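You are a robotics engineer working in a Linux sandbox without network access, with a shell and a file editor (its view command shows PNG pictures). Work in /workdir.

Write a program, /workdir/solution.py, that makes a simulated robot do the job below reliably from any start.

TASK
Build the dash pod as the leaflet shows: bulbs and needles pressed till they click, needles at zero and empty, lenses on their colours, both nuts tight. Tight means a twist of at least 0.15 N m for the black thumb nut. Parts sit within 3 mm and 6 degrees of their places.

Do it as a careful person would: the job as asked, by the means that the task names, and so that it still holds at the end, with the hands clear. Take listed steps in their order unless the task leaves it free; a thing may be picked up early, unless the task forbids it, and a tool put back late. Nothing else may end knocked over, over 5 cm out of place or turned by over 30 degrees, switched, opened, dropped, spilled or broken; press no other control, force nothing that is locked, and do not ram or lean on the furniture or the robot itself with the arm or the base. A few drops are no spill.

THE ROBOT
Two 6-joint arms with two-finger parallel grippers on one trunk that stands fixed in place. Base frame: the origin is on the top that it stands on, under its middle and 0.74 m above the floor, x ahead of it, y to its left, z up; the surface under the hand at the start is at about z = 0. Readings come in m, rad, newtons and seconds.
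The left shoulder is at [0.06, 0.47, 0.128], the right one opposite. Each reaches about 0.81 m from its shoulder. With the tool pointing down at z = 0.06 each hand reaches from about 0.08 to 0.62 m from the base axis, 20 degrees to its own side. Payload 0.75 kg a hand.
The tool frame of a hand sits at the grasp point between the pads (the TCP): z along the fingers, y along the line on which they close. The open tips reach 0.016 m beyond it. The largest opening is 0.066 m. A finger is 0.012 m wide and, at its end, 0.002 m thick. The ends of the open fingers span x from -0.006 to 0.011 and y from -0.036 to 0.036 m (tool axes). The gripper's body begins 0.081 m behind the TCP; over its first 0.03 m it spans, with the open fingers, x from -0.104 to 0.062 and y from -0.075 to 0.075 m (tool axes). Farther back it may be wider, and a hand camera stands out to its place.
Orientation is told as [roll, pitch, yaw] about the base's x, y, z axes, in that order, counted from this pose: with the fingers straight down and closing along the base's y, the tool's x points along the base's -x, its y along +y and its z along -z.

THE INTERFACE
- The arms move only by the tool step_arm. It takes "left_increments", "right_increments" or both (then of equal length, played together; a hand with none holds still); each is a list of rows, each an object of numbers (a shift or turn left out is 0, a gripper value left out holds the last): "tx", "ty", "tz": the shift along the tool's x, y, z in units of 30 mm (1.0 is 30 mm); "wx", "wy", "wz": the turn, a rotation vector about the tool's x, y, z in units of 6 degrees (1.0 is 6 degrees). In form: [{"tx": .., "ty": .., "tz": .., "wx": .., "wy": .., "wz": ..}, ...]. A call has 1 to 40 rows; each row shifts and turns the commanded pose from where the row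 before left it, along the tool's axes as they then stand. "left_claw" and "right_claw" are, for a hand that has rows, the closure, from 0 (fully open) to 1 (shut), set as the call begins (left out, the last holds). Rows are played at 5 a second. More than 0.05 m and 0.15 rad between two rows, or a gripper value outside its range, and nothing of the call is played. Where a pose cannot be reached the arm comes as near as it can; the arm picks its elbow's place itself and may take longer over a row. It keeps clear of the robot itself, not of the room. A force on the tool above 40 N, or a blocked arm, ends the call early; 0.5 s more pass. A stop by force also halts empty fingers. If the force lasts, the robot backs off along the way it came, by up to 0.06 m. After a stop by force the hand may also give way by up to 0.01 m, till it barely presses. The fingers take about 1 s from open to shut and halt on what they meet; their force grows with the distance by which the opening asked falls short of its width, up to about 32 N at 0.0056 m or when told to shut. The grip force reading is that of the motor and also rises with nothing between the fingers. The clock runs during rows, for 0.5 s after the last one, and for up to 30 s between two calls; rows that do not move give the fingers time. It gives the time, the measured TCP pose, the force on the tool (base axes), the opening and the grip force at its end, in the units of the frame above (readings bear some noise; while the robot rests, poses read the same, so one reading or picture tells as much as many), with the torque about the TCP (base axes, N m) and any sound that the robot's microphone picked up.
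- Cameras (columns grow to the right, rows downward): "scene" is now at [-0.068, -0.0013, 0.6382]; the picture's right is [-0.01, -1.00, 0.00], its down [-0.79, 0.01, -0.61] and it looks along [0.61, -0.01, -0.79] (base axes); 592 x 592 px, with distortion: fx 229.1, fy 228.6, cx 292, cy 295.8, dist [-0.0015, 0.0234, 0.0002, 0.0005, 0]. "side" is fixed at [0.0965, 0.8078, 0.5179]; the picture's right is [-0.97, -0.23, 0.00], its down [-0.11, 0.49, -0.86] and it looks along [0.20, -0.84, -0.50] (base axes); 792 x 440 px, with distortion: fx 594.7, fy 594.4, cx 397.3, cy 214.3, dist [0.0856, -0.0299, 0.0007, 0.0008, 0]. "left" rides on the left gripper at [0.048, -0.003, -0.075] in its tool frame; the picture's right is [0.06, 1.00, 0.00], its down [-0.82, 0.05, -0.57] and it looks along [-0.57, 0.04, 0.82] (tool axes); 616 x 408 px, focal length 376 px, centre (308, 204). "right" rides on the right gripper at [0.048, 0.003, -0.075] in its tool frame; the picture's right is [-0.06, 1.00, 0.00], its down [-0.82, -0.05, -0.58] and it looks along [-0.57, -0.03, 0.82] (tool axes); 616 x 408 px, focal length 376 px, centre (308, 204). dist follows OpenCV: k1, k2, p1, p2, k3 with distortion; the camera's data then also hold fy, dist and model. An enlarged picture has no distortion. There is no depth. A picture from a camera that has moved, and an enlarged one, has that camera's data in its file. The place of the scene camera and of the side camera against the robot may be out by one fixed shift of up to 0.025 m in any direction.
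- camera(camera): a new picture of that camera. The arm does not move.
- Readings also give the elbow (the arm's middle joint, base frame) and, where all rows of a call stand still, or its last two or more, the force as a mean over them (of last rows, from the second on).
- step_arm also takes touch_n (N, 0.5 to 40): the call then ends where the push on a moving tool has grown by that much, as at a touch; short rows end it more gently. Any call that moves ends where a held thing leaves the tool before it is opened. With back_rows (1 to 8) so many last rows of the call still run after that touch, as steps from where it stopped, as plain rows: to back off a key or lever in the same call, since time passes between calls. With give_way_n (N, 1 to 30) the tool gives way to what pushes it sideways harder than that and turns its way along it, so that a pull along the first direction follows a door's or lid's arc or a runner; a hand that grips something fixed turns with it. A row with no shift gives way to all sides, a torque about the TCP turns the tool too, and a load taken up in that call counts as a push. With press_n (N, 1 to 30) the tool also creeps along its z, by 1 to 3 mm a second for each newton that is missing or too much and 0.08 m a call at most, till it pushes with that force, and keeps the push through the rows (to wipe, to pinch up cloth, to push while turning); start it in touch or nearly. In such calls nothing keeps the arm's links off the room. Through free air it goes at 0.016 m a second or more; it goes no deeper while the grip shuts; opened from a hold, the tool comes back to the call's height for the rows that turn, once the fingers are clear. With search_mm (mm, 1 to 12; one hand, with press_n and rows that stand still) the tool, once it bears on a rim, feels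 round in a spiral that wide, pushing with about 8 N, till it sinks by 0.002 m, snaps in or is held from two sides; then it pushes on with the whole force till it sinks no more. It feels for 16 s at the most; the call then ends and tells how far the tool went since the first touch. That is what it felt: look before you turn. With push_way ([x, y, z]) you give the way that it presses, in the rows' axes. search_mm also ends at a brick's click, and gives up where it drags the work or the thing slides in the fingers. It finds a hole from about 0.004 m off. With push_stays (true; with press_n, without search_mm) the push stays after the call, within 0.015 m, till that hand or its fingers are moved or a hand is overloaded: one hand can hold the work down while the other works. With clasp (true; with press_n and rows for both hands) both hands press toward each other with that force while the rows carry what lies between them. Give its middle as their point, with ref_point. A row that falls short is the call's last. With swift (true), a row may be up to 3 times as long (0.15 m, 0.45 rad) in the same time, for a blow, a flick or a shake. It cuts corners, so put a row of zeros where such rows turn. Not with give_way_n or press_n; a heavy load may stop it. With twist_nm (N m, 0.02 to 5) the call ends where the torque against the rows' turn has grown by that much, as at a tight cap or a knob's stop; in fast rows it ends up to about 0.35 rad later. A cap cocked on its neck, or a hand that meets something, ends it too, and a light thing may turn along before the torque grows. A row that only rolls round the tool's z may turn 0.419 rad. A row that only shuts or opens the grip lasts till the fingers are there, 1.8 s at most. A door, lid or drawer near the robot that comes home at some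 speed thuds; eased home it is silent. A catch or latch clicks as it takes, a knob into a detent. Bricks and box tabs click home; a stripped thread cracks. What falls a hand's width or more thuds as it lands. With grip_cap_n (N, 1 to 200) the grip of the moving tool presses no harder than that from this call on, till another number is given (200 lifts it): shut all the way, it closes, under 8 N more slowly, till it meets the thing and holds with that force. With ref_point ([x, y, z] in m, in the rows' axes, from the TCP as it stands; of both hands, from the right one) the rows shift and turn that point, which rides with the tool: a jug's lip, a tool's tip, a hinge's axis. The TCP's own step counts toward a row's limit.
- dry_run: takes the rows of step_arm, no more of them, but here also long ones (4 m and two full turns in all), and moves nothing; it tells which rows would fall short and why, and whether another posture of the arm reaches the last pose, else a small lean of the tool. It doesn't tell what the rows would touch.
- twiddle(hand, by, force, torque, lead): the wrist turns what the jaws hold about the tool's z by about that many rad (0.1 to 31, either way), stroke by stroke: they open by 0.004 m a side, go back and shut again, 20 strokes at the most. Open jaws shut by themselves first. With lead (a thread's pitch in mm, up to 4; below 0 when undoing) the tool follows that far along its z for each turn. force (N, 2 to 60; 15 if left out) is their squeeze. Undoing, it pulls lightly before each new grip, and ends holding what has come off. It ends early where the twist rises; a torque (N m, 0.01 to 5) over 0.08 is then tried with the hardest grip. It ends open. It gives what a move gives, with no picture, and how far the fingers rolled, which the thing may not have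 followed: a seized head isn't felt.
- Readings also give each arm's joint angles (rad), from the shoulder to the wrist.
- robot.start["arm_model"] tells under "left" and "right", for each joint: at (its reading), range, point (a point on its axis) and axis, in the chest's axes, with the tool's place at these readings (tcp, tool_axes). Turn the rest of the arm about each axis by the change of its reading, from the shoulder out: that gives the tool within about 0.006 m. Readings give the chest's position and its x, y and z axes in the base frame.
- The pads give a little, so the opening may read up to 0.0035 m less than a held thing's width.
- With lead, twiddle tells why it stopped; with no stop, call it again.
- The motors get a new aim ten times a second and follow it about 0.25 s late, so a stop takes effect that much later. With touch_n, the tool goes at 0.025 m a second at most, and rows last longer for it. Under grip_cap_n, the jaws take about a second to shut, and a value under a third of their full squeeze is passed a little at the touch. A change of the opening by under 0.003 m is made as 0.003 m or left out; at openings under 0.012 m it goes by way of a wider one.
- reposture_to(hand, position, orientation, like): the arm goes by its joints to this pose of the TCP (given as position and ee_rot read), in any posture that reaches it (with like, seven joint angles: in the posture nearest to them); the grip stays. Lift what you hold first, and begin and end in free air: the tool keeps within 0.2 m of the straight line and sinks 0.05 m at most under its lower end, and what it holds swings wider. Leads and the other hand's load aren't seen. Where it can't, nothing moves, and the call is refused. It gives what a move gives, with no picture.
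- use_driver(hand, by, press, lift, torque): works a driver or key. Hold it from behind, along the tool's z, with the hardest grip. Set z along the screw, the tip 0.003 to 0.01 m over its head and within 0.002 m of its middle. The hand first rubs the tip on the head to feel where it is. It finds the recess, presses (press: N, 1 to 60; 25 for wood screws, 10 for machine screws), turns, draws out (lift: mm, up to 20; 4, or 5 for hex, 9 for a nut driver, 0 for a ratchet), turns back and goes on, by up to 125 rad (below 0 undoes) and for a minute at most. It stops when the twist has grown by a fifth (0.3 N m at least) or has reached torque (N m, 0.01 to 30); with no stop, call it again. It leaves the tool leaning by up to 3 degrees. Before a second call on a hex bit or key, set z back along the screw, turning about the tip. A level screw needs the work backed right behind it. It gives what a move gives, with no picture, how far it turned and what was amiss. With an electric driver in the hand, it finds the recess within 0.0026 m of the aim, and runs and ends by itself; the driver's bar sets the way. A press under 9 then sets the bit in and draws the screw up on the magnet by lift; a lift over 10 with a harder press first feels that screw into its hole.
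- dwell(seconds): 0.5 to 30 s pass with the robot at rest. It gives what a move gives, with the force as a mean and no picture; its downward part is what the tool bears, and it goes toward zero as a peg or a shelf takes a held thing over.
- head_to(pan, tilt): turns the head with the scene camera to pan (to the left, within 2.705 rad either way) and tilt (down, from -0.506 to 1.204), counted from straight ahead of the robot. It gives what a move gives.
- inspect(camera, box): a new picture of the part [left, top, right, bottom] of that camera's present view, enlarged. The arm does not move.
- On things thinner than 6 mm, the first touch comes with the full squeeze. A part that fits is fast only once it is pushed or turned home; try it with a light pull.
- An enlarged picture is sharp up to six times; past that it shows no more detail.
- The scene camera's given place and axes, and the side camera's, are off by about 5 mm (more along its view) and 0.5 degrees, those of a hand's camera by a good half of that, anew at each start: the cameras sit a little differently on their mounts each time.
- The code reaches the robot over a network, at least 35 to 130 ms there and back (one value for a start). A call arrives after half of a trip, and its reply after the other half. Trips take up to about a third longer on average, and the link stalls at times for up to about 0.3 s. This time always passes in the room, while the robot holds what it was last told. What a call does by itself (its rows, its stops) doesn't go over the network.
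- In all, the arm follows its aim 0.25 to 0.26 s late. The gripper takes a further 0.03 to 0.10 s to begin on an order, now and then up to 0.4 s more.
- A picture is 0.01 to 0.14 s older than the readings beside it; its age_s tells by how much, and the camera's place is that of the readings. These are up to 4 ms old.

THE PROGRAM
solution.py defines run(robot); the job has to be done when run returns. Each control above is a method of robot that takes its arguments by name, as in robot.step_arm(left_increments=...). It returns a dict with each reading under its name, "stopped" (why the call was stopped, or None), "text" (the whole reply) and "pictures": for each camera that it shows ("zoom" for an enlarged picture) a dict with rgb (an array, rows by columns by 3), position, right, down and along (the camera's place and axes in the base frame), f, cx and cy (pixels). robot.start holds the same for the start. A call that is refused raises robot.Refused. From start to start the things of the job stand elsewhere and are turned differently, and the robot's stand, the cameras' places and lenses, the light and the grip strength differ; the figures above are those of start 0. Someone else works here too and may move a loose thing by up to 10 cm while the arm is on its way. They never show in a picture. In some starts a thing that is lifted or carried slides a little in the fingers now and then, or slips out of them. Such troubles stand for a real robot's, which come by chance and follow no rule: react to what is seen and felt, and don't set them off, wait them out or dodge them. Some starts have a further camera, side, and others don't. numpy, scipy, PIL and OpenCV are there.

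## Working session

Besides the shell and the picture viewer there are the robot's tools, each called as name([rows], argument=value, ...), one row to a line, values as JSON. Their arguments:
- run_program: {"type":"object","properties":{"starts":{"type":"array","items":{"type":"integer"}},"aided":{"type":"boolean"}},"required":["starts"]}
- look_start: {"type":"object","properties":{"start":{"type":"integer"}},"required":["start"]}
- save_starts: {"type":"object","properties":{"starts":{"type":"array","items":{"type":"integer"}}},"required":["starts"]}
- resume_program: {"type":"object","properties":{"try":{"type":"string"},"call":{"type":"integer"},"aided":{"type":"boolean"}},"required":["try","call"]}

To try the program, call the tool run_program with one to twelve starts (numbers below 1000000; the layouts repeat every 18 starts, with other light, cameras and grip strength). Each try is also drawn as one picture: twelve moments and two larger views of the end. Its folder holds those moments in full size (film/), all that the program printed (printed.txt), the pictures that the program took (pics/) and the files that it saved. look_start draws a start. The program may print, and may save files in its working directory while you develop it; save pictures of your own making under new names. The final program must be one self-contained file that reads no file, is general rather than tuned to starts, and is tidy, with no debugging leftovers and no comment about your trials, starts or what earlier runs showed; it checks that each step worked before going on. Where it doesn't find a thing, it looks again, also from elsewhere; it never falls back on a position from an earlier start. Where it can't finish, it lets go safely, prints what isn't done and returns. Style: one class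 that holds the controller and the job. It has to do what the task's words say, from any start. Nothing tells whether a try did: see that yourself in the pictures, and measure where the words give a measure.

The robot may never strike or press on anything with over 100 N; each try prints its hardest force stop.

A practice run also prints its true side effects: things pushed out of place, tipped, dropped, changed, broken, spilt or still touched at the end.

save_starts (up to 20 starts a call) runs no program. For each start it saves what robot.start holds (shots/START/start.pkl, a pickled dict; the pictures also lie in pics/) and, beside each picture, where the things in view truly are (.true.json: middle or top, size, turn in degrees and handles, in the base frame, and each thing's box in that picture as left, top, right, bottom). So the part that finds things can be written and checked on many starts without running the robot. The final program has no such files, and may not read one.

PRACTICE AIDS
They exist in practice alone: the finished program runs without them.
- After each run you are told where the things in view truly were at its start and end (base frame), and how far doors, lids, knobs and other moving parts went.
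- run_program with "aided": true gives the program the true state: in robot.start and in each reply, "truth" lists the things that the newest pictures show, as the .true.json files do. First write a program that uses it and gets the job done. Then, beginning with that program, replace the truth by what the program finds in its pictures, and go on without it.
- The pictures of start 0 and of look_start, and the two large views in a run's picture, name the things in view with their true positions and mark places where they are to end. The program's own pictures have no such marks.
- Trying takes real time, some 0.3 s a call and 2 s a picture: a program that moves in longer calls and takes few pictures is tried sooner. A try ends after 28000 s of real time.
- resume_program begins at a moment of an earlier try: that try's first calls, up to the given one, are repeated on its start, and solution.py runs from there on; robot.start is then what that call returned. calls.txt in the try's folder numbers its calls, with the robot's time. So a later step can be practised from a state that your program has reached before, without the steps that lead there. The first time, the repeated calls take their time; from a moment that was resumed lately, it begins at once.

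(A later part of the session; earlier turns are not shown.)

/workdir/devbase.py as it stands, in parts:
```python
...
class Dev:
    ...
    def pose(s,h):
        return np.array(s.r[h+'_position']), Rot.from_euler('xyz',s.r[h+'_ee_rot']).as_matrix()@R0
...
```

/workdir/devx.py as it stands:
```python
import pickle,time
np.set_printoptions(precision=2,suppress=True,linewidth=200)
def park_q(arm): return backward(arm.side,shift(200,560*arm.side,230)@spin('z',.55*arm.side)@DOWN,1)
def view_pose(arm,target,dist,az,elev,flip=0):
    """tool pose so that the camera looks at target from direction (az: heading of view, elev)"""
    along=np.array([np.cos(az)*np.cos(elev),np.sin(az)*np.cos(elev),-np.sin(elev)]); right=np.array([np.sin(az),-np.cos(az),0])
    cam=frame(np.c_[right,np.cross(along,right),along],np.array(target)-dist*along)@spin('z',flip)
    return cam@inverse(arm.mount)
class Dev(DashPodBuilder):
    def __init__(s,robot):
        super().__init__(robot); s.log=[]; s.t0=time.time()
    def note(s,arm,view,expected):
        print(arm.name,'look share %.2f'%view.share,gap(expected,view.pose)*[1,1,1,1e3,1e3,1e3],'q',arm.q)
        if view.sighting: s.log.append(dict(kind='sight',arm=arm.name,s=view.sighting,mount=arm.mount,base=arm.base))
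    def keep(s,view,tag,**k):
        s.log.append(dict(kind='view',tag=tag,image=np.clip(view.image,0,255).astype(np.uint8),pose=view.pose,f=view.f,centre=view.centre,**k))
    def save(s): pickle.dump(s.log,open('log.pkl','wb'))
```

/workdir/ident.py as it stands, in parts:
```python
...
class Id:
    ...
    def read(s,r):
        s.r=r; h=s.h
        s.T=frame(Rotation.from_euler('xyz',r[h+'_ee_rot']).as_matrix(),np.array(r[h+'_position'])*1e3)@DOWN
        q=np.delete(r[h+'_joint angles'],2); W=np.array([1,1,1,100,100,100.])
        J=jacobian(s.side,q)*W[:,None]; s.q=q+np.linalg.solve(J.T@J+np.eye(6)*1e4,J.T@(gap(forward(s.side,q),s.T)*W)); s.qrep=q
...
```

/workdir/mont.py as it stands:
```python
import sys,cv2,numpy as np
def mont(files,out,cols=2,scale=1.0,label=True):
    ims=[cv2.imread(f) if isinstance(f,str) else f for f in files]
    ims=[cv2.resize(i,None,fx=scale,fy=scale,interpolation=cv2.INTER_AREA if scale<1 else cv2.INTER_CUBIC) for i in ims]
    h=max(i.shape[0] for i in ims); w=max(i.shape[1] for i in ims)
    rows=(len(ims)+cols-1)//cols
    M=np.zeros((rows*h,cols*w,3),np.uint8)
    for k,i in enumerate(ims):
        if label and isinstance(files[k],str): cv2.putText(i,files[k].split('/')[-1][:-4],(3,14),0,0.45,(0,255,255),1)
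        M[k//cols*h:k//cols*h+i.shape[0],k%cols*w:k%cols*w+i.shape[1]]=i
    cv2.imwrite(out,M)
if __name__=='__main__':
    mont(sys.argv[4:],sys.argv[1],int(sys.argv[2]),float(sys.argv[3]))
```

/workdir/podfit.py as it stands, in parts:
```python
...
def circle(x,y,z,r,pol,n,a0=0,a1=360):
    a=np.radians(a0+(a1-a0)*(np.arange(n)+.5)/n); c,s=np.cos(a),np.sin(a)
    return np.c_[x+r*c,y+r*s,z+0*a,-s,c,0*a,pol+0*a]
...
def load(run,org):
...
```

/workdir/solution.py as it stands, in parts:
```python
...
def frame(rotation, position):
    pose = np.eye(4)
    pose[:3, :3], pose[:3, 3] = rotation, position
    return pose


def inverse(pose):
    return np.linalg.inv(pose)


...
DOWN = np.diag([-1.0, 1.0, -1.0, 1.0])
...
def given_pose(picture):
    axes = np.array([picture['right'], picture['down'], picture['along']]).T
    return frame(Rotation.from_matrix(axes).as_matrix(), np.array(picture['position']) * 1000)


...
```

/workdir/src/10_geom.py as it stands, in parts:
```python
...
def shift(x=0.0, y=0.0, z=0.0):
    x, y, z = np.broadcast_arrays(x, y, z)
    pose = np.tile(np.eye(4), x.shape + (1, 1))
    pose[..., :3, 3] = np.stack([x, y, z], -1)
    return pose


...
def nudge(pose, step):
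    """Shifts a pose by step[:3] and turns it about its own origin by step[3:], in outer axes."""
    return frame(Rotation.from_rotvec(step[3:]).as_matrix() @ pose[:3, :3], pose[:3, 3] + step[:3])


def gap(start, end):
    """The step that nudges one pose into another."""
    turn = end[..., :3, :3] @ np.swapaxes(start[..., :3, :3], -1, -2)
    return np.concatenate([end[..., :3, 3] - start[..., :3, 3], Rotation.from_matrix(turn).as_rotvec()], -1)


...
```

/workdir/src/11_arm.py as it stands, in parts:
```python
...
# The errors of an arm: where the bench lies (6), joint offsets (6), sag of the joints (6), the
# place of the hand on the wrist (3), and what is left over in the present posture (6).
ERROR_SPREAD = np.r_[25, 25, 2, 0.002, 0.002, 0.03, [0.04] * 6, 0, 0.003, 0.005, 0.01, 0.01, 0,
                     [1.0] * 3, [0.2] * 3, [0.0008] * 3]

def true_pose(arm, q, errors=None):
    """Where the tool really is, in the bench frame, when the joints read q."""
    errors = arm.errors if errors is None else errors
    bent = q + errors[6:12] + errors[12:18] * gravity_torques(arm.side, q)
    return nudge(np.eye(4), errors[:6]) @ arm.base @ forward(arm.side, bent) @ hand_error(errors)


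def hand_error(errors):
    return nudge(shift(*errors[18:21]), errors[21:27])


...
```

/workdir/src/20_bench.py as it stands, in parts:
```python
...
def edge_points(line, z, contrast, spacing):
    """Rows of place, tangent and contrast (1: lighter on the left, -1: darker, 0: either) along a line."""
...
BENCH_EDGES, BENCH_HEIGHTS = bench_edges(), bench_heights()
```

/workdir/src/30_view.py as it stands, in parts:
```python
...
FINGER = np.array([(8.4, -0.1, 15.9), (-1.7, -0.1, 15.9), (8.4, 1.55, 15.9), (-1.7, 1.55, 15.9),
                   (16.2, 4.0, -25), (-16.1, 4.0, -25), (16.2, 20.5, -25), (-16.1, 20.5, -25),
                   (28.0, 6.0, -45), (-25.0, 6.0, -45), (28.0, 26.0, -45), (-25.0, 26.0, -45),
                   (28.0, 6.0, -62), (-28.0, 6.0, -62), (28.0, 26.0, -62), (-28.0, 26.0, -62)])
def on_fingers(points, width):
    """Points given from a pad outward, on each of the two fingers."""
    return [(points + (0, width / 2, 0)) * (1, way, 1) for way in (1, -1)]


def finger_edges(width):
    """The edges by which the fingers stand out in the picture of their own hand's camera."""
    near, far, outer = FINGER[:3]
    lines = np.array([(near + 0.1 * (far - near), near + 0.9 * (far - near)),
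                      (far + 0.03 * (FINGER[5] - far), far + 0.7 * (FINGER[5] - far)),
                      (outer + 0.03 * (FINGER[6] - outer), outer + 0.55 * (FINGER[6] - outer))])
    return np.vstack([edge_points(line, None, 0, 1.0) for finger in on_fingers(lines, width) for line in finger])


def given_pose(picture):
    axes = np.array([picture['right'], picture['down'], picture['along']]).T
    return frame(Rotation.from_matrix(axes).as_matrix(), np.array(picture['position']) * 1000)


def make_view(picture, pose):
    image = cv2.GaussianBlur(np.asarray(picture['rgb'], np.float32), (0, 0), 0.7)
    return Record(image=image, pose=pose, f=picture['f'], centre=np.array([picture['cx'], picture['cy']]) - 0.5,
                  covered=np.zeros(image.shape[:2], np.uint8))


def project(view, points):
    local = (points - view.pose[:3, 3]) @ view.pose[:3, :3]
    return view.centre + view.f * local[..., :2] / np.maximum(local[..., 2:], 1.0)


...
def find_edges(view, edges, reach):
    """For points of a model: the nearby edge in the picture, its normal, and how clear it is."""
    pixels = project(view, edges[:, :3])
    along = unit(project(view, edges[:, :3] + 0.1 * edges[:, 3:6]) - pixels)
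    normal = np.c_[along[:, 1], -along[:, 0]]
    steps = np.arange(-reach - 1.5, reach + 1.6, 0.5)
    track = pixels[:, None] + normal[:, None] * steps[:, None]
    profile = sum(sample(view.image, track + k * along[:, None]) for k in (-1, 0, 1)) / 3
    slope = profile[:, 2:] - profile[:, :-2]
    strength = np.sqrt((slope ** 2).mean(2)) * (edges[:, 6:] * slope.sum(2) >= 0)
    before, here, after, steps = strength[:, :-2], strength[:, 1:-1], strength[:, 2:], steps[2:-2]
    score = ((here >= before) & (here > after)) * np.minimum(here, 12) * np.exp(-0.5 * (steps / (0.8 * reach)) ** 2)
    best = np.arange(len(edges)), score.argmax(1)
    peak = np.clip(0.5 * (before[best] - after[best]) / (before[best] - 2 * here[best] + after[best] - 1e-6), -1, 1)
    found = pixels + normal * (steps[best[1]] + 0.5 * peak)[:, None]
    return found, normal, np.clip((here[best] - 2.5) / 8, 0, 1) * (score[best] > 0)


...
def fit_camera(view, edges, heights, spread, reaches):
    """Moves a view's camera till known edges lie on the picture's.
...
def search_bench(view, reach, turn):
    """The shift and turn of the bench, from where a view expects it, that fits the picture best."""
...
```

```bash
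cd /workdir && cut -c1-170 $(ls -d runs/* | tail -2 | head -1)/printed.txt | head -64
```

```text
scene 0.8594263792037964 [-361.59  -46.37   -2.88]
scene 0.8757125735282898 [-361.9   -46.43   -3.06]
left mount 0.5191844701766968 [-1.64 -0.05  0.31  0.33  1.09 -0.36]
left mount 0.375 [-1.95  1.07 -1.61  0.41  0.41 -0.42]
   miss [  2.46   0.07   1.75  -0.56 -19.59   4.82]
left look share 0.82 [ 13.69  11.68  -1.19  40.24  -2.3  -28.36] q [0.89 0.81 0.64 0.37 1.86 0.98]
   miss [-1.12 -0.22 -0.21  0.46  6.12  3.16]
left look share 0.85 [ -1.87  -5.43  -0.02  29.65 -68.05  -4.88] q [1.02 0.3  1.45 0.15 0.77 2.77]
   miss [-0.22  1.58 -1.86  8.44  6.87 -0.15]
left look share 0.84 [ 3.83 -4.12  3.03 32.11  6.77 12.16] q [ 0.91  0.6   0.87 -0.1   1.75 -0.97]
   miss [ 1.42  0.95 -0.61  4.14 -3.27  4.91]
left look share 0.18 [ -0.39   0.48   2.44   0.85 -10.18   0.02] q [0.85 0.75 0.6  0.53 1.92 1.18]
   miss [-0.28  0.63 -1.11 -0.39 -4.76  1.31]
left look share 0.14 [-0.64 -0.48  3.3  -2.09 -2.51 -5.06] q [0.96 0.45 1.1  0.35 1.47 1.69]
   miss [ 1.18  0.19  0.34 -2.91 -0.17 -5.24]
left look share 0.85 [ 1.5   0.62 -0.51  0.76 -5.02  1.91] q [0.91 0.75 0.67 0.39 1.95 0.8 ]
   miss [ 0.54  0.45  0.42 -1.77 -5.3  -0.22]
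left look share 0.09 [-0.52 -0.73 -1.68  0.43  0.79 -1.55] q [0.85 0.48 1.14 0.41 1.73 0.86]
   miss [ 1.12 -0.17 -0.39  3.26 -3.52 -0.26]
left look share 0.08 [-0.05 -0.12 -1.92 -1.98 -0.3   0.26] q [0.73 0.45 1.27 0.64 1.21 1.7 ]
   miss [ 0.12  0.56 -0.52  4.77  0.12 -0.35]
left look share 0.85 [ 4.01 -1.78  0.56  4.04 -1.07  2.85] q [0.89 0.66 0.83 0.23 1.99 0.33]
   miss [-0.44 -0.69  0.72 -2.35 -0.68 -5.12]
left look share 0.86 [ -1.45   0.67   0.26  -5.17 -12.97  -1.54] q [0.99 0.34 1.35 0.14 0.87 2.91]
   miss [-0.67  0.21 -1.1   3.73  2.3  -4.48]
left look share 0.16 [-0.21  0.5   2.24  1.27 -1.46 -0.95] q [0.69 0.65 0.88 0.75 1.73 1.3 ]
   miss [1.12 0.37 0.71 1.17 0.48 5.65]
left look share 0.84 [ -5.74   3.03  -0.29 -21.46 -19.35  -3.64] q [1.04 0.73 0.61 0.17 1.62 2.14]
   miss [-0.29 -0.75  0.55  0.35 -2.57 -1.42]
left look share 0.83 [-4.39  2.17 -1.3  -0.41 -4.58 14.37] q [ 1.15  0.69  0.77 -0.53  1.74 -1.48]
   miss [-1.89 -0.72 -0.26  3.12  2.71 -5.95]
left look share 0.88 [ 3.8  -2.71  1.46 14.94  6.07  2.59] q [ 0.95  0.6   0.99 -0.21  1.72 -0.98]
   miss [-0.44  1.27 -0.23  0.7   1.75  1.29]
left look share 0.16 [-0.27  0.05  0.53 -2.7   2.53 -0.82] q [ 0.62  0.06  1.71 -0.03  1.54 -0.54]
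   miss [-0.23  0.17  0.41  0.64 -2.25  1.35]
left look share 0.10 [-0.4  -0.77 -1.34 -0.72  0.89 -2.47] q [0.71 0.16 1.66 0.36 1.16 1.75]
   miss [-0.71 -0.17  0.88 -1.34  3.53  0.54]
left look share 0.13 [ 0.42  0.46  0.64 -0.87 -0.15 -4.21] q [0.49 0.19 1.65 0.91 1.21 1.41]
   miss [ 0.51 -0.9   1.24 -8.46  0.13  9.16]
left look share 0.19 [ 0.3  -1.28 -1.47 -2.93  2.52 -6.64] q [ 0.13 -0.1   2.06  0.83  1.26  1.19]
   miss [ 0.84 -1.72  2.16 -8.41  2.   -3.26]
left look share 0.20 [ 1.41 -0.96 -1.34 -2.48 -1.81 -3.15] q [0.19 0.12 1.68 0.67 1.59 1.03]
   miss [-0.47 -0.64 -0.54 -2.69  3.11 -0.18]
left look share 0.07 [ 0.04  0.1   0.55  0.07 -0.2  -1.01] q [ 0.43 -0.26  2.37  1.05  0.4   1.78]
   miss [-0.54  0.17 -0.44  3.24  0.31 -2.53]
left look share 0.84 [ -1.37   2.46   0.69 -10.6  -13.16  -5.52] q [0.96 0.49 1.02 0.34 1.42 1.92]
   miss [-0.52 -0.04 -0.17  4.53 -0.55  0.09]
left look share 0.10 [-0.06 -0.35 -0.35 -0.66  0.19 -3.68] q [ 1.18 -0.11  2.12 -0.94  1.04 -1.36]
   miss [-0.07  0.42 -0.11 -2.31 -5.89  2.08]
left look share 0.11 [-0.22 -0.09  0.27  1.3  -0.76  0.01] q [0.57 0.36 1.44 0.29 1.82 0.35]
   miss [-0.5   1.26 -0.08  0.26  5.83 -1.33]
left look share 0.15 [-0.11 -0.73  0.24  1.    0.24  4.07] q [ 0.95  0.36  1.4  -0.28  1.14 -2.11]
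   miss [ 0.41  0.55  0.02 -2.53  2.96  2.89]
left look share 0.12 [ 0.64 -0.52 -3.06 -4.71  4.05  2.  ] q [0.73 0.12 1.6  0.33 1.44 1.14]
   miss [-0.16  0.14 -0.25  1.19 -1.75 -3.7 ]
left look share 0.11 [-0.06 -0.16 -0.79 -0.04  1.74 -0.58] q [ 0.83  0.24  1.55 -0.07  1.54 -0.59]
[ 22.88  13.48   0.54   1.77   1.78  88.46  29.1   34.02 -14.91 -65.21  35.23 -89.08   0.    -1.67   4.84 -59.23 -52.79   0.     4.5    0.75  -9.43  -0.    -0.    -0.    
 [ 0.24 -0.67  0.54  0.14  0.01  0.17 -0.4  -0.72 -0.51 -0.05 -0.12 -0.4   2.25  6.37  4.69  3.    2.61  2.77  0.3   0.31  0.33  0.06  0.24  0.3 ]
right mount 0.6774831414222717 [-2.86  0.92  9.54 -1.76 -0.95  0.79]
right mount 0.5373979806900024 [-1.64 -0.24 10.65 -2.16 -2.53  0.99]
   miss [-2.49 -1.69 -0.4  -3.64 14.01  0.14]
right look share 0.88 [ 10.26   8.79   8.77 -46.36 -37.7  -32.56] q [ 1.13  0.83  0.6  -0.33  1.32 -2.57]
   miss [ 1.38 -1.05  2.19 -0.53 -7.56 -5.89]
right look share 0.86 [  9.34  -7.21   3.99  26.07  10.03 -31.2 ] q [0.88 0.42 1.44 0.88 0.71 1.89]
```

```bash
cd /workdir && cat > cal.py <<'E'
import sys,glob
exec(''.join(open(f).read() for f in sorted(glob.glob('src/*.py')))+open('devx.py').read())
from scipy.optimize import least_squares
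S=np.r_[1,1,1,[1e3]*15,1,1,1,1,1,1,1e3,1e3,1e3]
for run in sys.argv[1:]:
  L=pickle.load(open(run+'/log.pkl','rb'))
  for nm,side in(('left',1),('right',-1)):
    E=[e for e in L if e['kind']=='sight' and e['arm']==nm and np.trace(e['s'][2][:3,:3])>float(__import__('os').environ.get('TH',600))]
    arm=Record(side=side,base=E[0]['base'],errors=None); Q=np.array([e['s'][0] for e in E]); C=np.array([e['s'][1] for e in E])
    def res(x,raw=False):
        e=np.r_[x[:21],np.zeros(6)]; g=gap(true_pose(arm,Q,e)@nudge(E[0]['mount'],x[21:27]),C)
        if raw: return g*[1,1,1,1e3,1e3,1e3]
        return np.r_[(g*[1,1,1,250,250,250]).ravel()/.2,x[:21]/(ERROR_SPREAD[:21]+1e-6),x[21:]/[9,9,9,.005,.005,.005]]
    r=least_squares(res,np.zeros(27),x_scale=ERROR_SPREAD+1e-3,loss='soft_l1'); print(run,nm,len(E),'\n',r.x*S); g=res(r.x,True); print(' rms',g.std(0),'max',np.abs(g).max(0))
E
python3 cal.py runs/015_start22 runs/015_start25
```

```text
runs/015_start22 left 10 
 [ 11.89   0.48   1.8    0.48   0.74  -5.85  -1.75   7.51  -9.56 -66.88  42.82 -32.39   0.     0.21   4.31  -4.46 -11.29   0.     0.04   0.02  -0.06   3.55   1.27  -5.13  34.8   15.58   0.32]
 rms [0.2  0.36 0.2  1.09 1.14 1.33] max [0.36 0.85 0.43 2.43 2.69 2.66]
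runs/015_start22 right 11 
 [ 12.36  10.91  -1.16  -1.59  -0.56   5.44   2.82   1.05 -13.24 -24.51  19.03  14.33   0.    -0.15   3.01  -0.03   0.1   -0.     0.03  -0.    -0.08   2.94  -0.31  -8.69 -38.97   7.21   0.28]
 rms [0.28 0.24 0.13 1.12 1.07 0.53] max [0.73 0.57 0.27 2.44 3.48 1.09]
runs/015_start25 left 22 
 [  9.98  -3.26  -0.24   1.08  -0.32  -6.82   2.94   1.78   0.08 -56.56  -3.87  -0.41  -0.    -0.    -0.54   0.51  -0.39   0.    -0.    -0.     0.01  -0.    -0.08   0.9   -0.14  -3.26   0.01]
 rms [0.15 0.14 0.08 0.59 0.4  0.4 ] max [0.3  0.29 0.21 1.34 0.82 0.92]
runs/015_start25 right 6 
 [ 12.1    6.51   0.36  -1.54  -0.25   9.56   8.28   6.81  -9.9  -40.34 -11.91 -83.5   -0.    -0.06   1.24   6.34   2.66   0.     0.    -0.02   0.07   0.04  -2.07   6.67 -30.27 -16.78  -0.57]
 rms [0.11 0.07 0.1  0.37 0.61 0.28] max [0.19 0.12 0.22 0.74 0.98 0.42]
```

```bash
cd /workdir && cat > t.py <<'E'
exec(open('solution.py').read())
import json
def mnt(r,P,h): return inverse(frame(Rotation.from_euler('xyz',r[h+'_ee_rot']).as_matrix(),np.array(r[h+'_position'])*1e3)@DOWN)@given_pose(P)
M={}
for s in range(0,18,2):
    r=pickle.load(open(f'shots/{s}/start.pkl','rb')); 
    for h in('left','right'): M[s,h]=mnt(r,r['pictures'][h],h)
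    print(s,*[(M[s,h][:3,3].round(1).tolist(),(gap(M[0,h],M[s,h])[3:]*1e3).round().tolist(),r['pictures'][h]['f']) for h in('left','right')])
E
python3 t.py; python3 mont.py tmp/a.png 2 1 $(ls runs/015_start22/pics/*left.png | sed -n '2,3p') $(ls runs/015_start22/pics/*right.png | sed -n '2,3p')
```

```text
0 ([46.6, -3.7, -74.1], [0.0, 0.0, 0.0], 375.8) ([48.1, 2.7, -74.9], [0.0, 0.0, 0.0], 375.8)
2 ([46.8, -3.5, -73.9], [-1.0, 1.0, 0.0], 375.8) ([48.0, 2.4, -74.9], [-1.0, 2.0, -2.0], 375.8)
4 ([45.9, -3.5, -72.8], [-1.0, 0.0, -1.0], 375.8) ([48.0, 2.5, -74.9], [-1.0, 0.0, 0.0], 375.8)
6 ([46.8, -3.9, -74.2], [-3.0, 1.0, 2.0], 375.8) ([47.8, 2.6, -74.7], [-3.0, 1.0, 2.0], 375.8)
8 ([46.7, -3.6, -74.2], [-2.0, 1.0, 1.0], 375.8) ([47.9, 2.7, -74.8], [-1.0, 0.0, 2.0], 375.8)
10 ([46.8, -3.5, -74.0], [-2.0, -1.0, -1.0], 375.8) ([48.0, 2.7, -75.0], [-0.0, 1.0, -0.0], 375.8)
12 ([47.1, -3.9, -74.2], [-2.0, 0.0, -0.0], 375.8) ([48.0, 2.7, -74.7], [-2.0, -1.0, -0.0], 375.8)
14 ([46.9, -3.7, -74.3], [-2.0, -0.0, 1.0], 375.8) ([47.7, 2.7, -74.7], [-2.0, 1.0, 1.0], 375.8)
16 ([46.6, -3.6, -74.1], [1.0, 2.0, -1.0], 375.8) ([48.1, 2.6, -75.0], [-1.0, 4.0, 1.0], 375.8)
```

View /workdir/tmp/a.png

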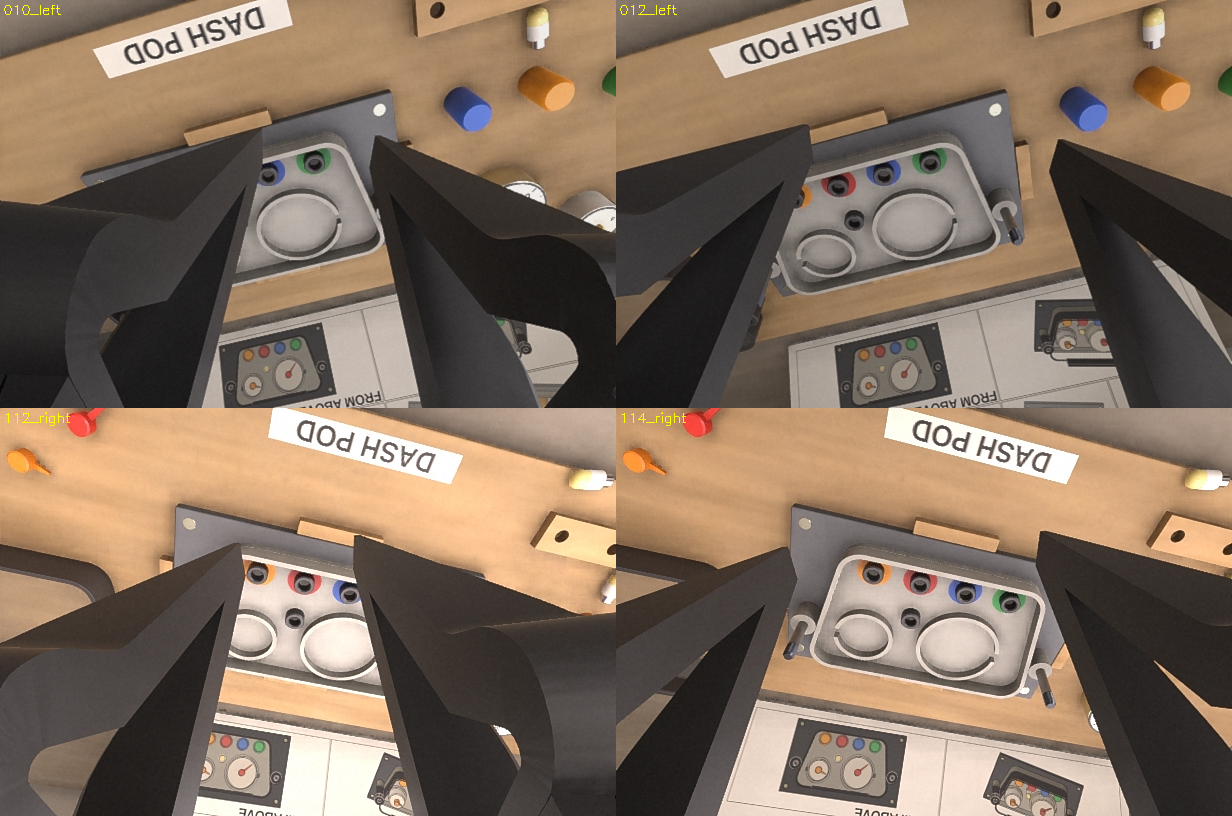

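```bash
cd /workdir && python3 - <<'E'
import re
s=open('src/30_view.py').read()
a=s.index('def finger_edges'); b=s.index('def given_pose')
s=s[:a]+'''def finger_edges(width):
    """The edges by which the dark fingers stand out in the picture of their own hand's camera."""
    near, far, outer = FINGER[:3]
    lines = np.array([(outer + 0.55 * (FINGER[6] - outer), outer + 0.03 * (FINGER[6] - outer)),
                      (near + 0.1 * (far - near), near + 0.9 * (far - near)),
                      (far + 0.03 * (FINGER[5] - far), far + 0.7 * (FINGER[5] - far))])
    return np.vstack([edge_points(line, None, contrast, 0.7)
                      for finger, contrast in zip(on_fingers(lines, width), (-1, 1)) for line in finger])


'''+s[b:]
s=s.replace('np.minimum(here, 12)','np.minimum(here, 12 + reach ** 2 / 8)')
open('src/30_view.py','w').write(s)
s=open('src/11_arm.py').read()
s=s.replace('place of the hand on the wrist (3)','pose of the hand on the wrist (6)').replace('0, 0.003, 0.005, 0.01, 0.01, 0,\n                     [1.0] * 3, [0.2] * 3','0, 0.002, 0.004, 0.005, 0.005, 0,\n                     [1.0] * 3, [0.005] * 3, [0.2] * 3')
s=s.replace('return nudge(shift(*errors[18:21]), errors[21:27])','return nudge(np.eye(4), errors[18:24] + errors[24:])')
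open('src/11_arm.py','w').write(s)
E
cat > t.py <<'E'
import glob,json
exec(''.join(open(f).read() for f in sorted(glob.glob('src/*.py')))+open('devx.py').read())
from mont import mont
ims=[]
for run in('runs/015_start22','runs/015_start25'):
  for h in('left','right'):
    r=pickle.load(open(f'shots/0/start.pkl','rb')); M=inverse(frame(Rotation.from_euler('xyz',r[h+'_ee_rot']).as_matrix(),np.array(r[h+'_position'])*1e3)@DOWN)@given_pose(r['pictures'][h])
    F=sorted(glob.glob(f'{run}/pics/*_{h}.png'))[3:]
    for k in(0,5,10):
        P=json.load(open(F[0][:-3]+'json')); P['rgb']=np.mean([cv2.imread(f)[:,:,::-1] for f in F[k:k+5]],0)
        v=make_view(P,M); sh,I=fit_camera(v,finger_edges(66.1),None,np.diag([6,6,6,1e-4,1e-4,1e-4])**2,(36,24,16,10,6,3,2,2))
        print(run,h,sh,v.pose[:3,3])
    im=np.ascontiguousarray(P['rgb'][:,:,::-1].astype(np.uint8))
    for u in project(v,finger_edges(66.1)[:,:3]): cv2.circle(im,tuple((u*16).astype(int).tolist()),8,(0,0,255),-1,cv2.LINE_AA,4)
    ims.append(im)
mont(ims,'tmp/a.png',2)
E
python3 t.py
```

```text
runs/015_start22 left 1.0 [ 49.65  -5.29 -76.14]
runs/015_start22 left 1.0 [ 49.64  -5.28 -76.1 ]
runs/015_start22 left 1.0 [ 49.64  -5.28 -76.12]
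runs/015_start22 right 0.7647058963775635 [ 49.23   5.49 -74.85]
runs/015_start22 right 0.7634965181350708 [ 49.23   5.5  -74.87]
runs/015_start22 right 0.7588235139846802 [ 49.23   5.5  -74.83]
runs/015_start25 left 1.0 [ 46.32  -2.82 -76.79]
runs/015_start25 left 1.0 [ 46.33  -2.81 -76.82]
runs/015_start25 left 1.0 [ 46.33  -2.81 -76.84]
runs/015_start25 right 1.0 [ 43.46   4.24 -73.72]
runs/015_start25 right 1.0 [ 43.47   4.24 -73.75]
runs/015_start25 right 0.9941176176071167 [ 43.46   4.24 -73.72]
```

View /workdir/tmp/a.png

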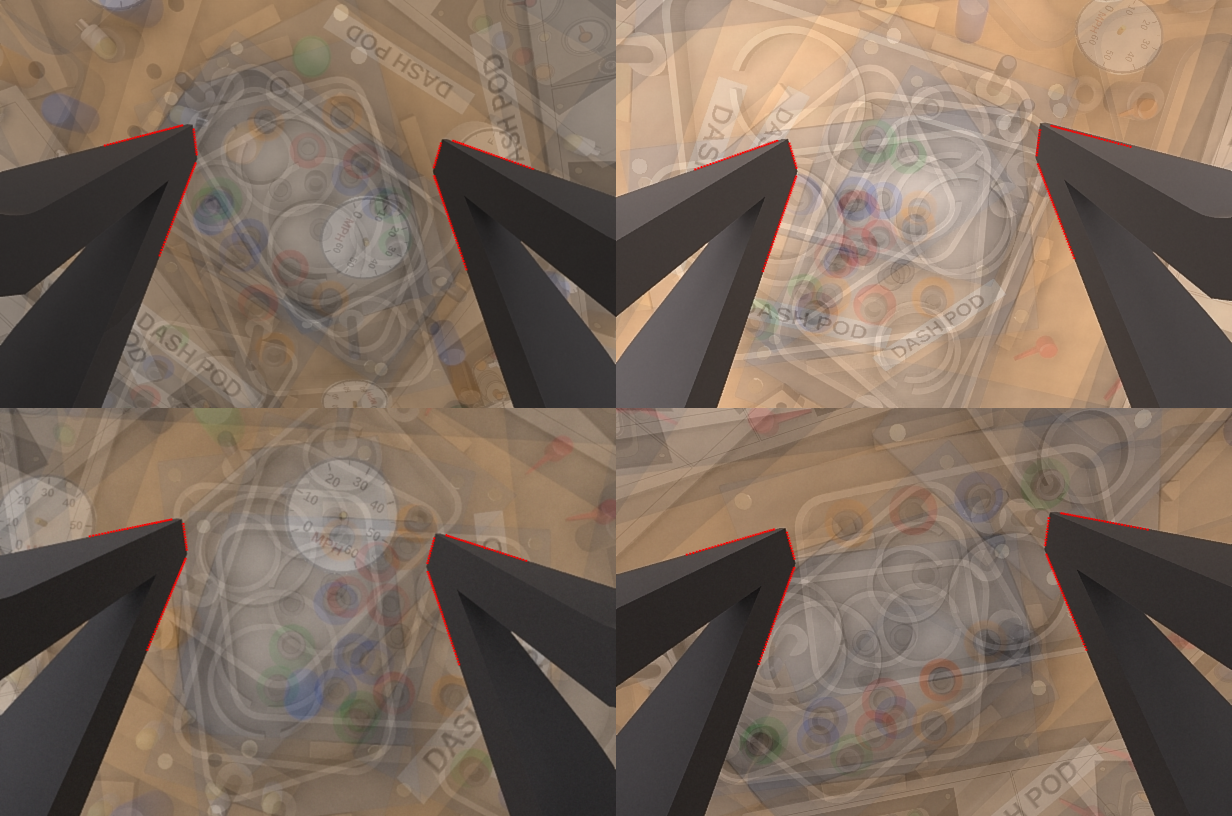

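```bash
cd /workdir && cat > cal.py <<'E'
import sys,glob,json
exec(''.join(open(f).read() for f in sorted(glob.glob('src/*.py')))+open('devx.py').read())
from scipy.optimize import least_squares
S=np.r_[1,1,1,[1e3]*15,1,1,1,1e3,1e3,1e3]
for run in sys.argv[1:]:
  L=pickle.load(open(run+'/log.pkl','rb'))
  for h,side in(('left',1),('right',-1)):
    r=pickle.load(open(f'shots/0/start.pkl','rb')); M=inverse(frame(Rotation.from_euler('xyz',r[h+'_ee_rot']).as_matrix(),np.array(r[h+'_position'])*1e3)@DOWN)@given_pose(r['pictures'][h])
    F=sorted(glob.glob(f'{run}/pics/*_{h}.png'))[3:]
    P=json.load(open(F[0][:-3]+'json')); P['rgb']=np.mean([cv2.imread(f)[:,:,::-1] for f in F[:5]],0)
    v=make_view(P,M); sh,I=fit_camera(v,finger_edges(66.1),None,np.diag([6,6,6,.005,.005,.005])**2,(36,24,16,10,6,3,2,2)); print('mount',sh,gap(M,v.pose)*[1,1,1,1e3,1e3,1e3])
    E=[e for e in L if e['kind']=='sight' and e['arm']==h and np.trace(e['s'][2][:3,:3])>600]
    arm=Record(side=side,base=E[0]['base'],errors=None); Q=np.array([e['s'][0] for e in E]); C=np.array([e['s'][1] for e in E])
    def res(x,raw=False):
        g=gap(true_pose(arm,Q,np.r_[x,np.zeros(6)])@v.pose,C)
        if raw: return g*[1,1,1,1e3,1e3,1e3]
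        return np.r_[(g*[1,1,1,250,250,250]).ravel()/.2,x/(ERROR_SPREAD[:24]+1e-6)]
    r=least_squares(res,np.zeros(24),x_scale=ERROR_SPREAD[:24]+1e-3,loss='soft_l1'); print(run,h,len(E),'\n',r.x*S); g=res(r.x,True); print(' rms',g.std(0),'max',np.abs(g).max(0))
E
python3 cal.py runs/015_start22 runs/015_start25
```

```text
mount 1.0 [ 2.89 -1.78 -2.07 -1.26  1.41 -1.18]
runs/015_start22 left 10 
 [ 12.23   0.44   2.11   0.27   0.31  -6.24  -1.4    5.98  -7.91 -66.65  43.25   5.24   0.     0.34   3.93  -1.41  -7.75   0.     0.35   0.31  -0.51  -2.4   -0.68  -0.08]
 rms [0.21 0.36 0.2  1.23 1.16 1.21] max [0.39 0.92 0.37 2.73 2.72 2.42]
mount 0.9983348250389099 [ 1.14  3.1  -0.26 -1.07 -2.43  6.24]
runs/015_start22 right 11 
 [ 12.5   10.82  -1.13  -1.74  -0.34   5.72   3.08   1.08 -11.83 -24.23  19.28  13.12  -0.    -0.18   2.73   1.22   0.45  -0.     0.29   0.2    0.28   4.16  -1.2    0.2 ]
 rms [0.3  0.23 0.13 1.01 1.26 0.5 ] max [0.8  0.52 0.26 1.83 4.09 1.05]
mount 1.0 [-0.2   0.68 -2.55 -2.62 -1.78  0.23]
runs/015_start25 left 22 
 [  9.98  -3.26  -0.32   1.11  -0.29  -6.8    2.93   1.73   0.06 -56.57  -3.85  -1.17   0.    -0.    -0.54   0.45  -0.42   0.    -0.18  -0.06   0.62   2.31  -1.16   0.02]
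 rms [0.15 0.14 0.08 0.59 0.4  0.4 ] max [0.3  0.29 0.21 1.34 0.83 0.91]
mount 1.0 [-4.69  1.7   1.14  0.41 -0.24  2.48]
runs/015_start25 right 6 
 [ 12.25   6.44   0.32  -1.4   -0.25   9.91   8.69   6.4   -8.64 -41.26 -11.77 -74.3   -0.    -0.04   0.95   3.39   0.77  -0.     0.37  -0.19   0.18   0.64   1.27  -0.55]
 rms [0.11 0.07 0.11 0.41 0.65 0.25] max [0.17 0.11 0.24 0.62 0.94 0.53]
```

```bash
cd /workdir && cat > t.py <<'E'
import glob,json
exec(''.join(open(f).read() for f in sorted(glob.glob('src/*.py')))+open('devx.py').read())
from mont import mont
L=pickle.load(open('runs/009_start7/log.pkl','rb')); ims=[]
def bx(x0,x1,y,z0,z1):
    V=[(x,s*y,z) for z in(z0,z1) for x,s in((x0,-1),(x1,-1),(x1,1),(x0,1))]
    return [(V[a],V[b]) for a,b in[(0,1),(1,2),(2,3),(3,0),(4,5),(5,6),(6,7),(7,4),(0,4),(1,5),(2,6),(3,7)]]
for e in [e for e in L if e['tag']=='side' and e['cam']=='right'][1:4:2]+[e for e in L if e['tag']=='sidez' and e['cam']=='scene'][:2]:
    r=e['r']; T=frame(Rotation.from_euler('xyz',r['left_ee_rot']).as_matrix(),np.array(r['left_position'])*1e3)@DOWN
    im=(255*(e['pic']['rgb'][:,:,::-1]/255.)**.7).astype(np.uint8).copy(); ims.append(im)
mont(ims,'tmp/a.png',2)
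E
python3 t.py
```

```text
(no output)
```

View /workdir/tmp/a.png

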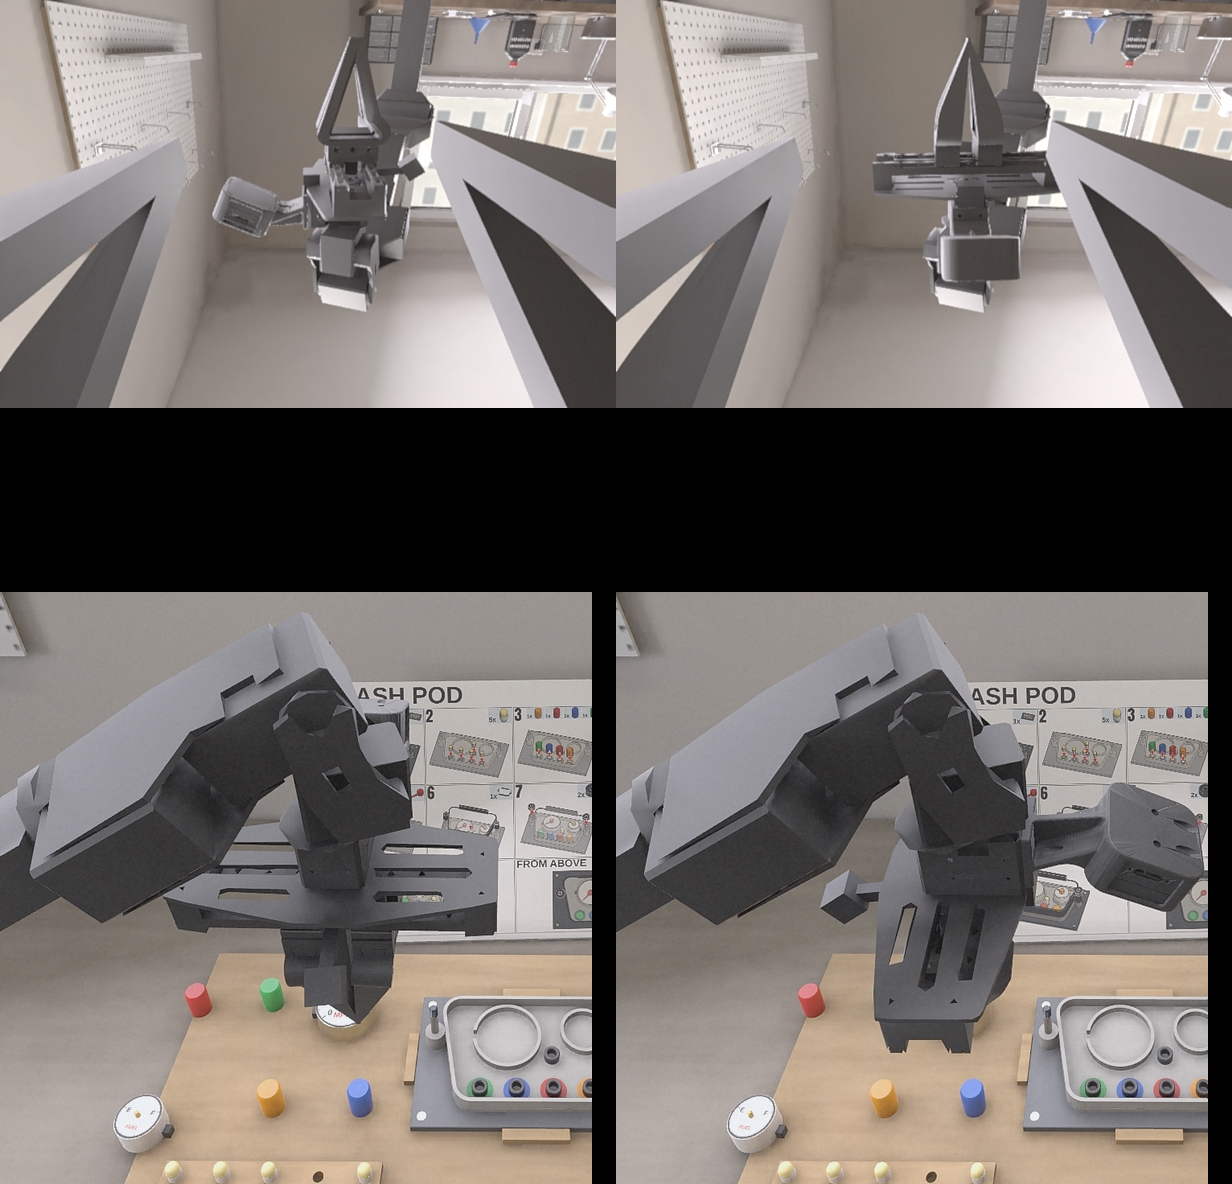

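```bash
cd /workdir && cat > t.py <<'E'
import glob,json
exec(''.join(open(f).read() for f in sorted(glob.glob('src/*.py')))+open('devx.py').read())
from mont import mont
P=json.load(open('runs/003_start0/pics/006_zoom.json')); P['rgb']=cv2.imread('runs/003_start0/pics/006_zoom.png')[:,:,::-1]
P2=json.load(open('runs/003_start0/pics/011_zoom.json')); P2['rgb']=cv2.imread('runs/003_start0/pics/011_zoom.png')[:,:,::-1]
v=make_view(P2,shift(-330)@given_pose(P2)); v.pose=inverse(search_bench(v,100,.1))@v.pose
print(fit_camera(v,BENCH_EDGES,BENCH_HEIGHTS,np.diag([20]*3+[.01]*3)**2,(9,7,5,3,2,2))[0],v.pose[:3,3])
w=make_view(P,v.pose)
def ray(u): return w.pose[:3,:3]@np.r_[(np.array(u)/.9-w.centre)/w.f,1]
c=w.pose[:3,3]
for b,t in(((60,375),(39,77)),((455,386),(475,86))):
    B=c+ray(b)*(2-c[2])/ray(b)[2]; T=c+ray(t)*(B[1]-c[1])/ray(t)[1]; print(B,T)
ims=[]
for s in(1,3,5,9,12,16):
    r=pickle.load(open(f'shots/{s}/start.pkl','rb')); p=r['pictures']['scene']; v=make_view(p,shift(-320)@given_pose(p))
    v.pose=inverse(search_bench(v,170,.1))@v.pose; print(s,fit_camera(v,BENCH_EDGES,BENCH_HEIGHTS,np.diag([20]*3+[.01]*3)**2,(3,2,2))[0],v.pose[:3,3])
    im=cv2.resize(p['rgb'][130:400,140:450,::-1],None,fx=1.6,fy=1.6)
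    for X in(B,T,B*[1,-1,1],T*[1,-1,1]): cv2.circle(im,tuple(((project(v,X)-[140,130])*1.6).astype(int).tolist()),3,(0,0,255),-1)
    ims.append(im)
mont(ims,'tmp/a.png',3)
E
python3 t.py
```

```text
0.8677668571472168 [-415.26  -11.51  642.25]
[174.01 276.43   2.  ] [340.72 276.43 256.09]
[ 160.99 -145.63    2.  ] [ 287.1  -145.63  276.28]
1 0.7844961881637573 [-446.16   55.64  619.77]
3 0.6935612559318542 [-438.4   -52.82  631.87]
5 0.7380342483520508 [-401.36  -38.9   623.69]
9 0.6933388710021973 [-337.82   14.19  616.85]
12 0.7077903747558594 [-360.16   -4.62  644.88]
16 0.710300087928772 [-447.38   70.15  626.02]
```

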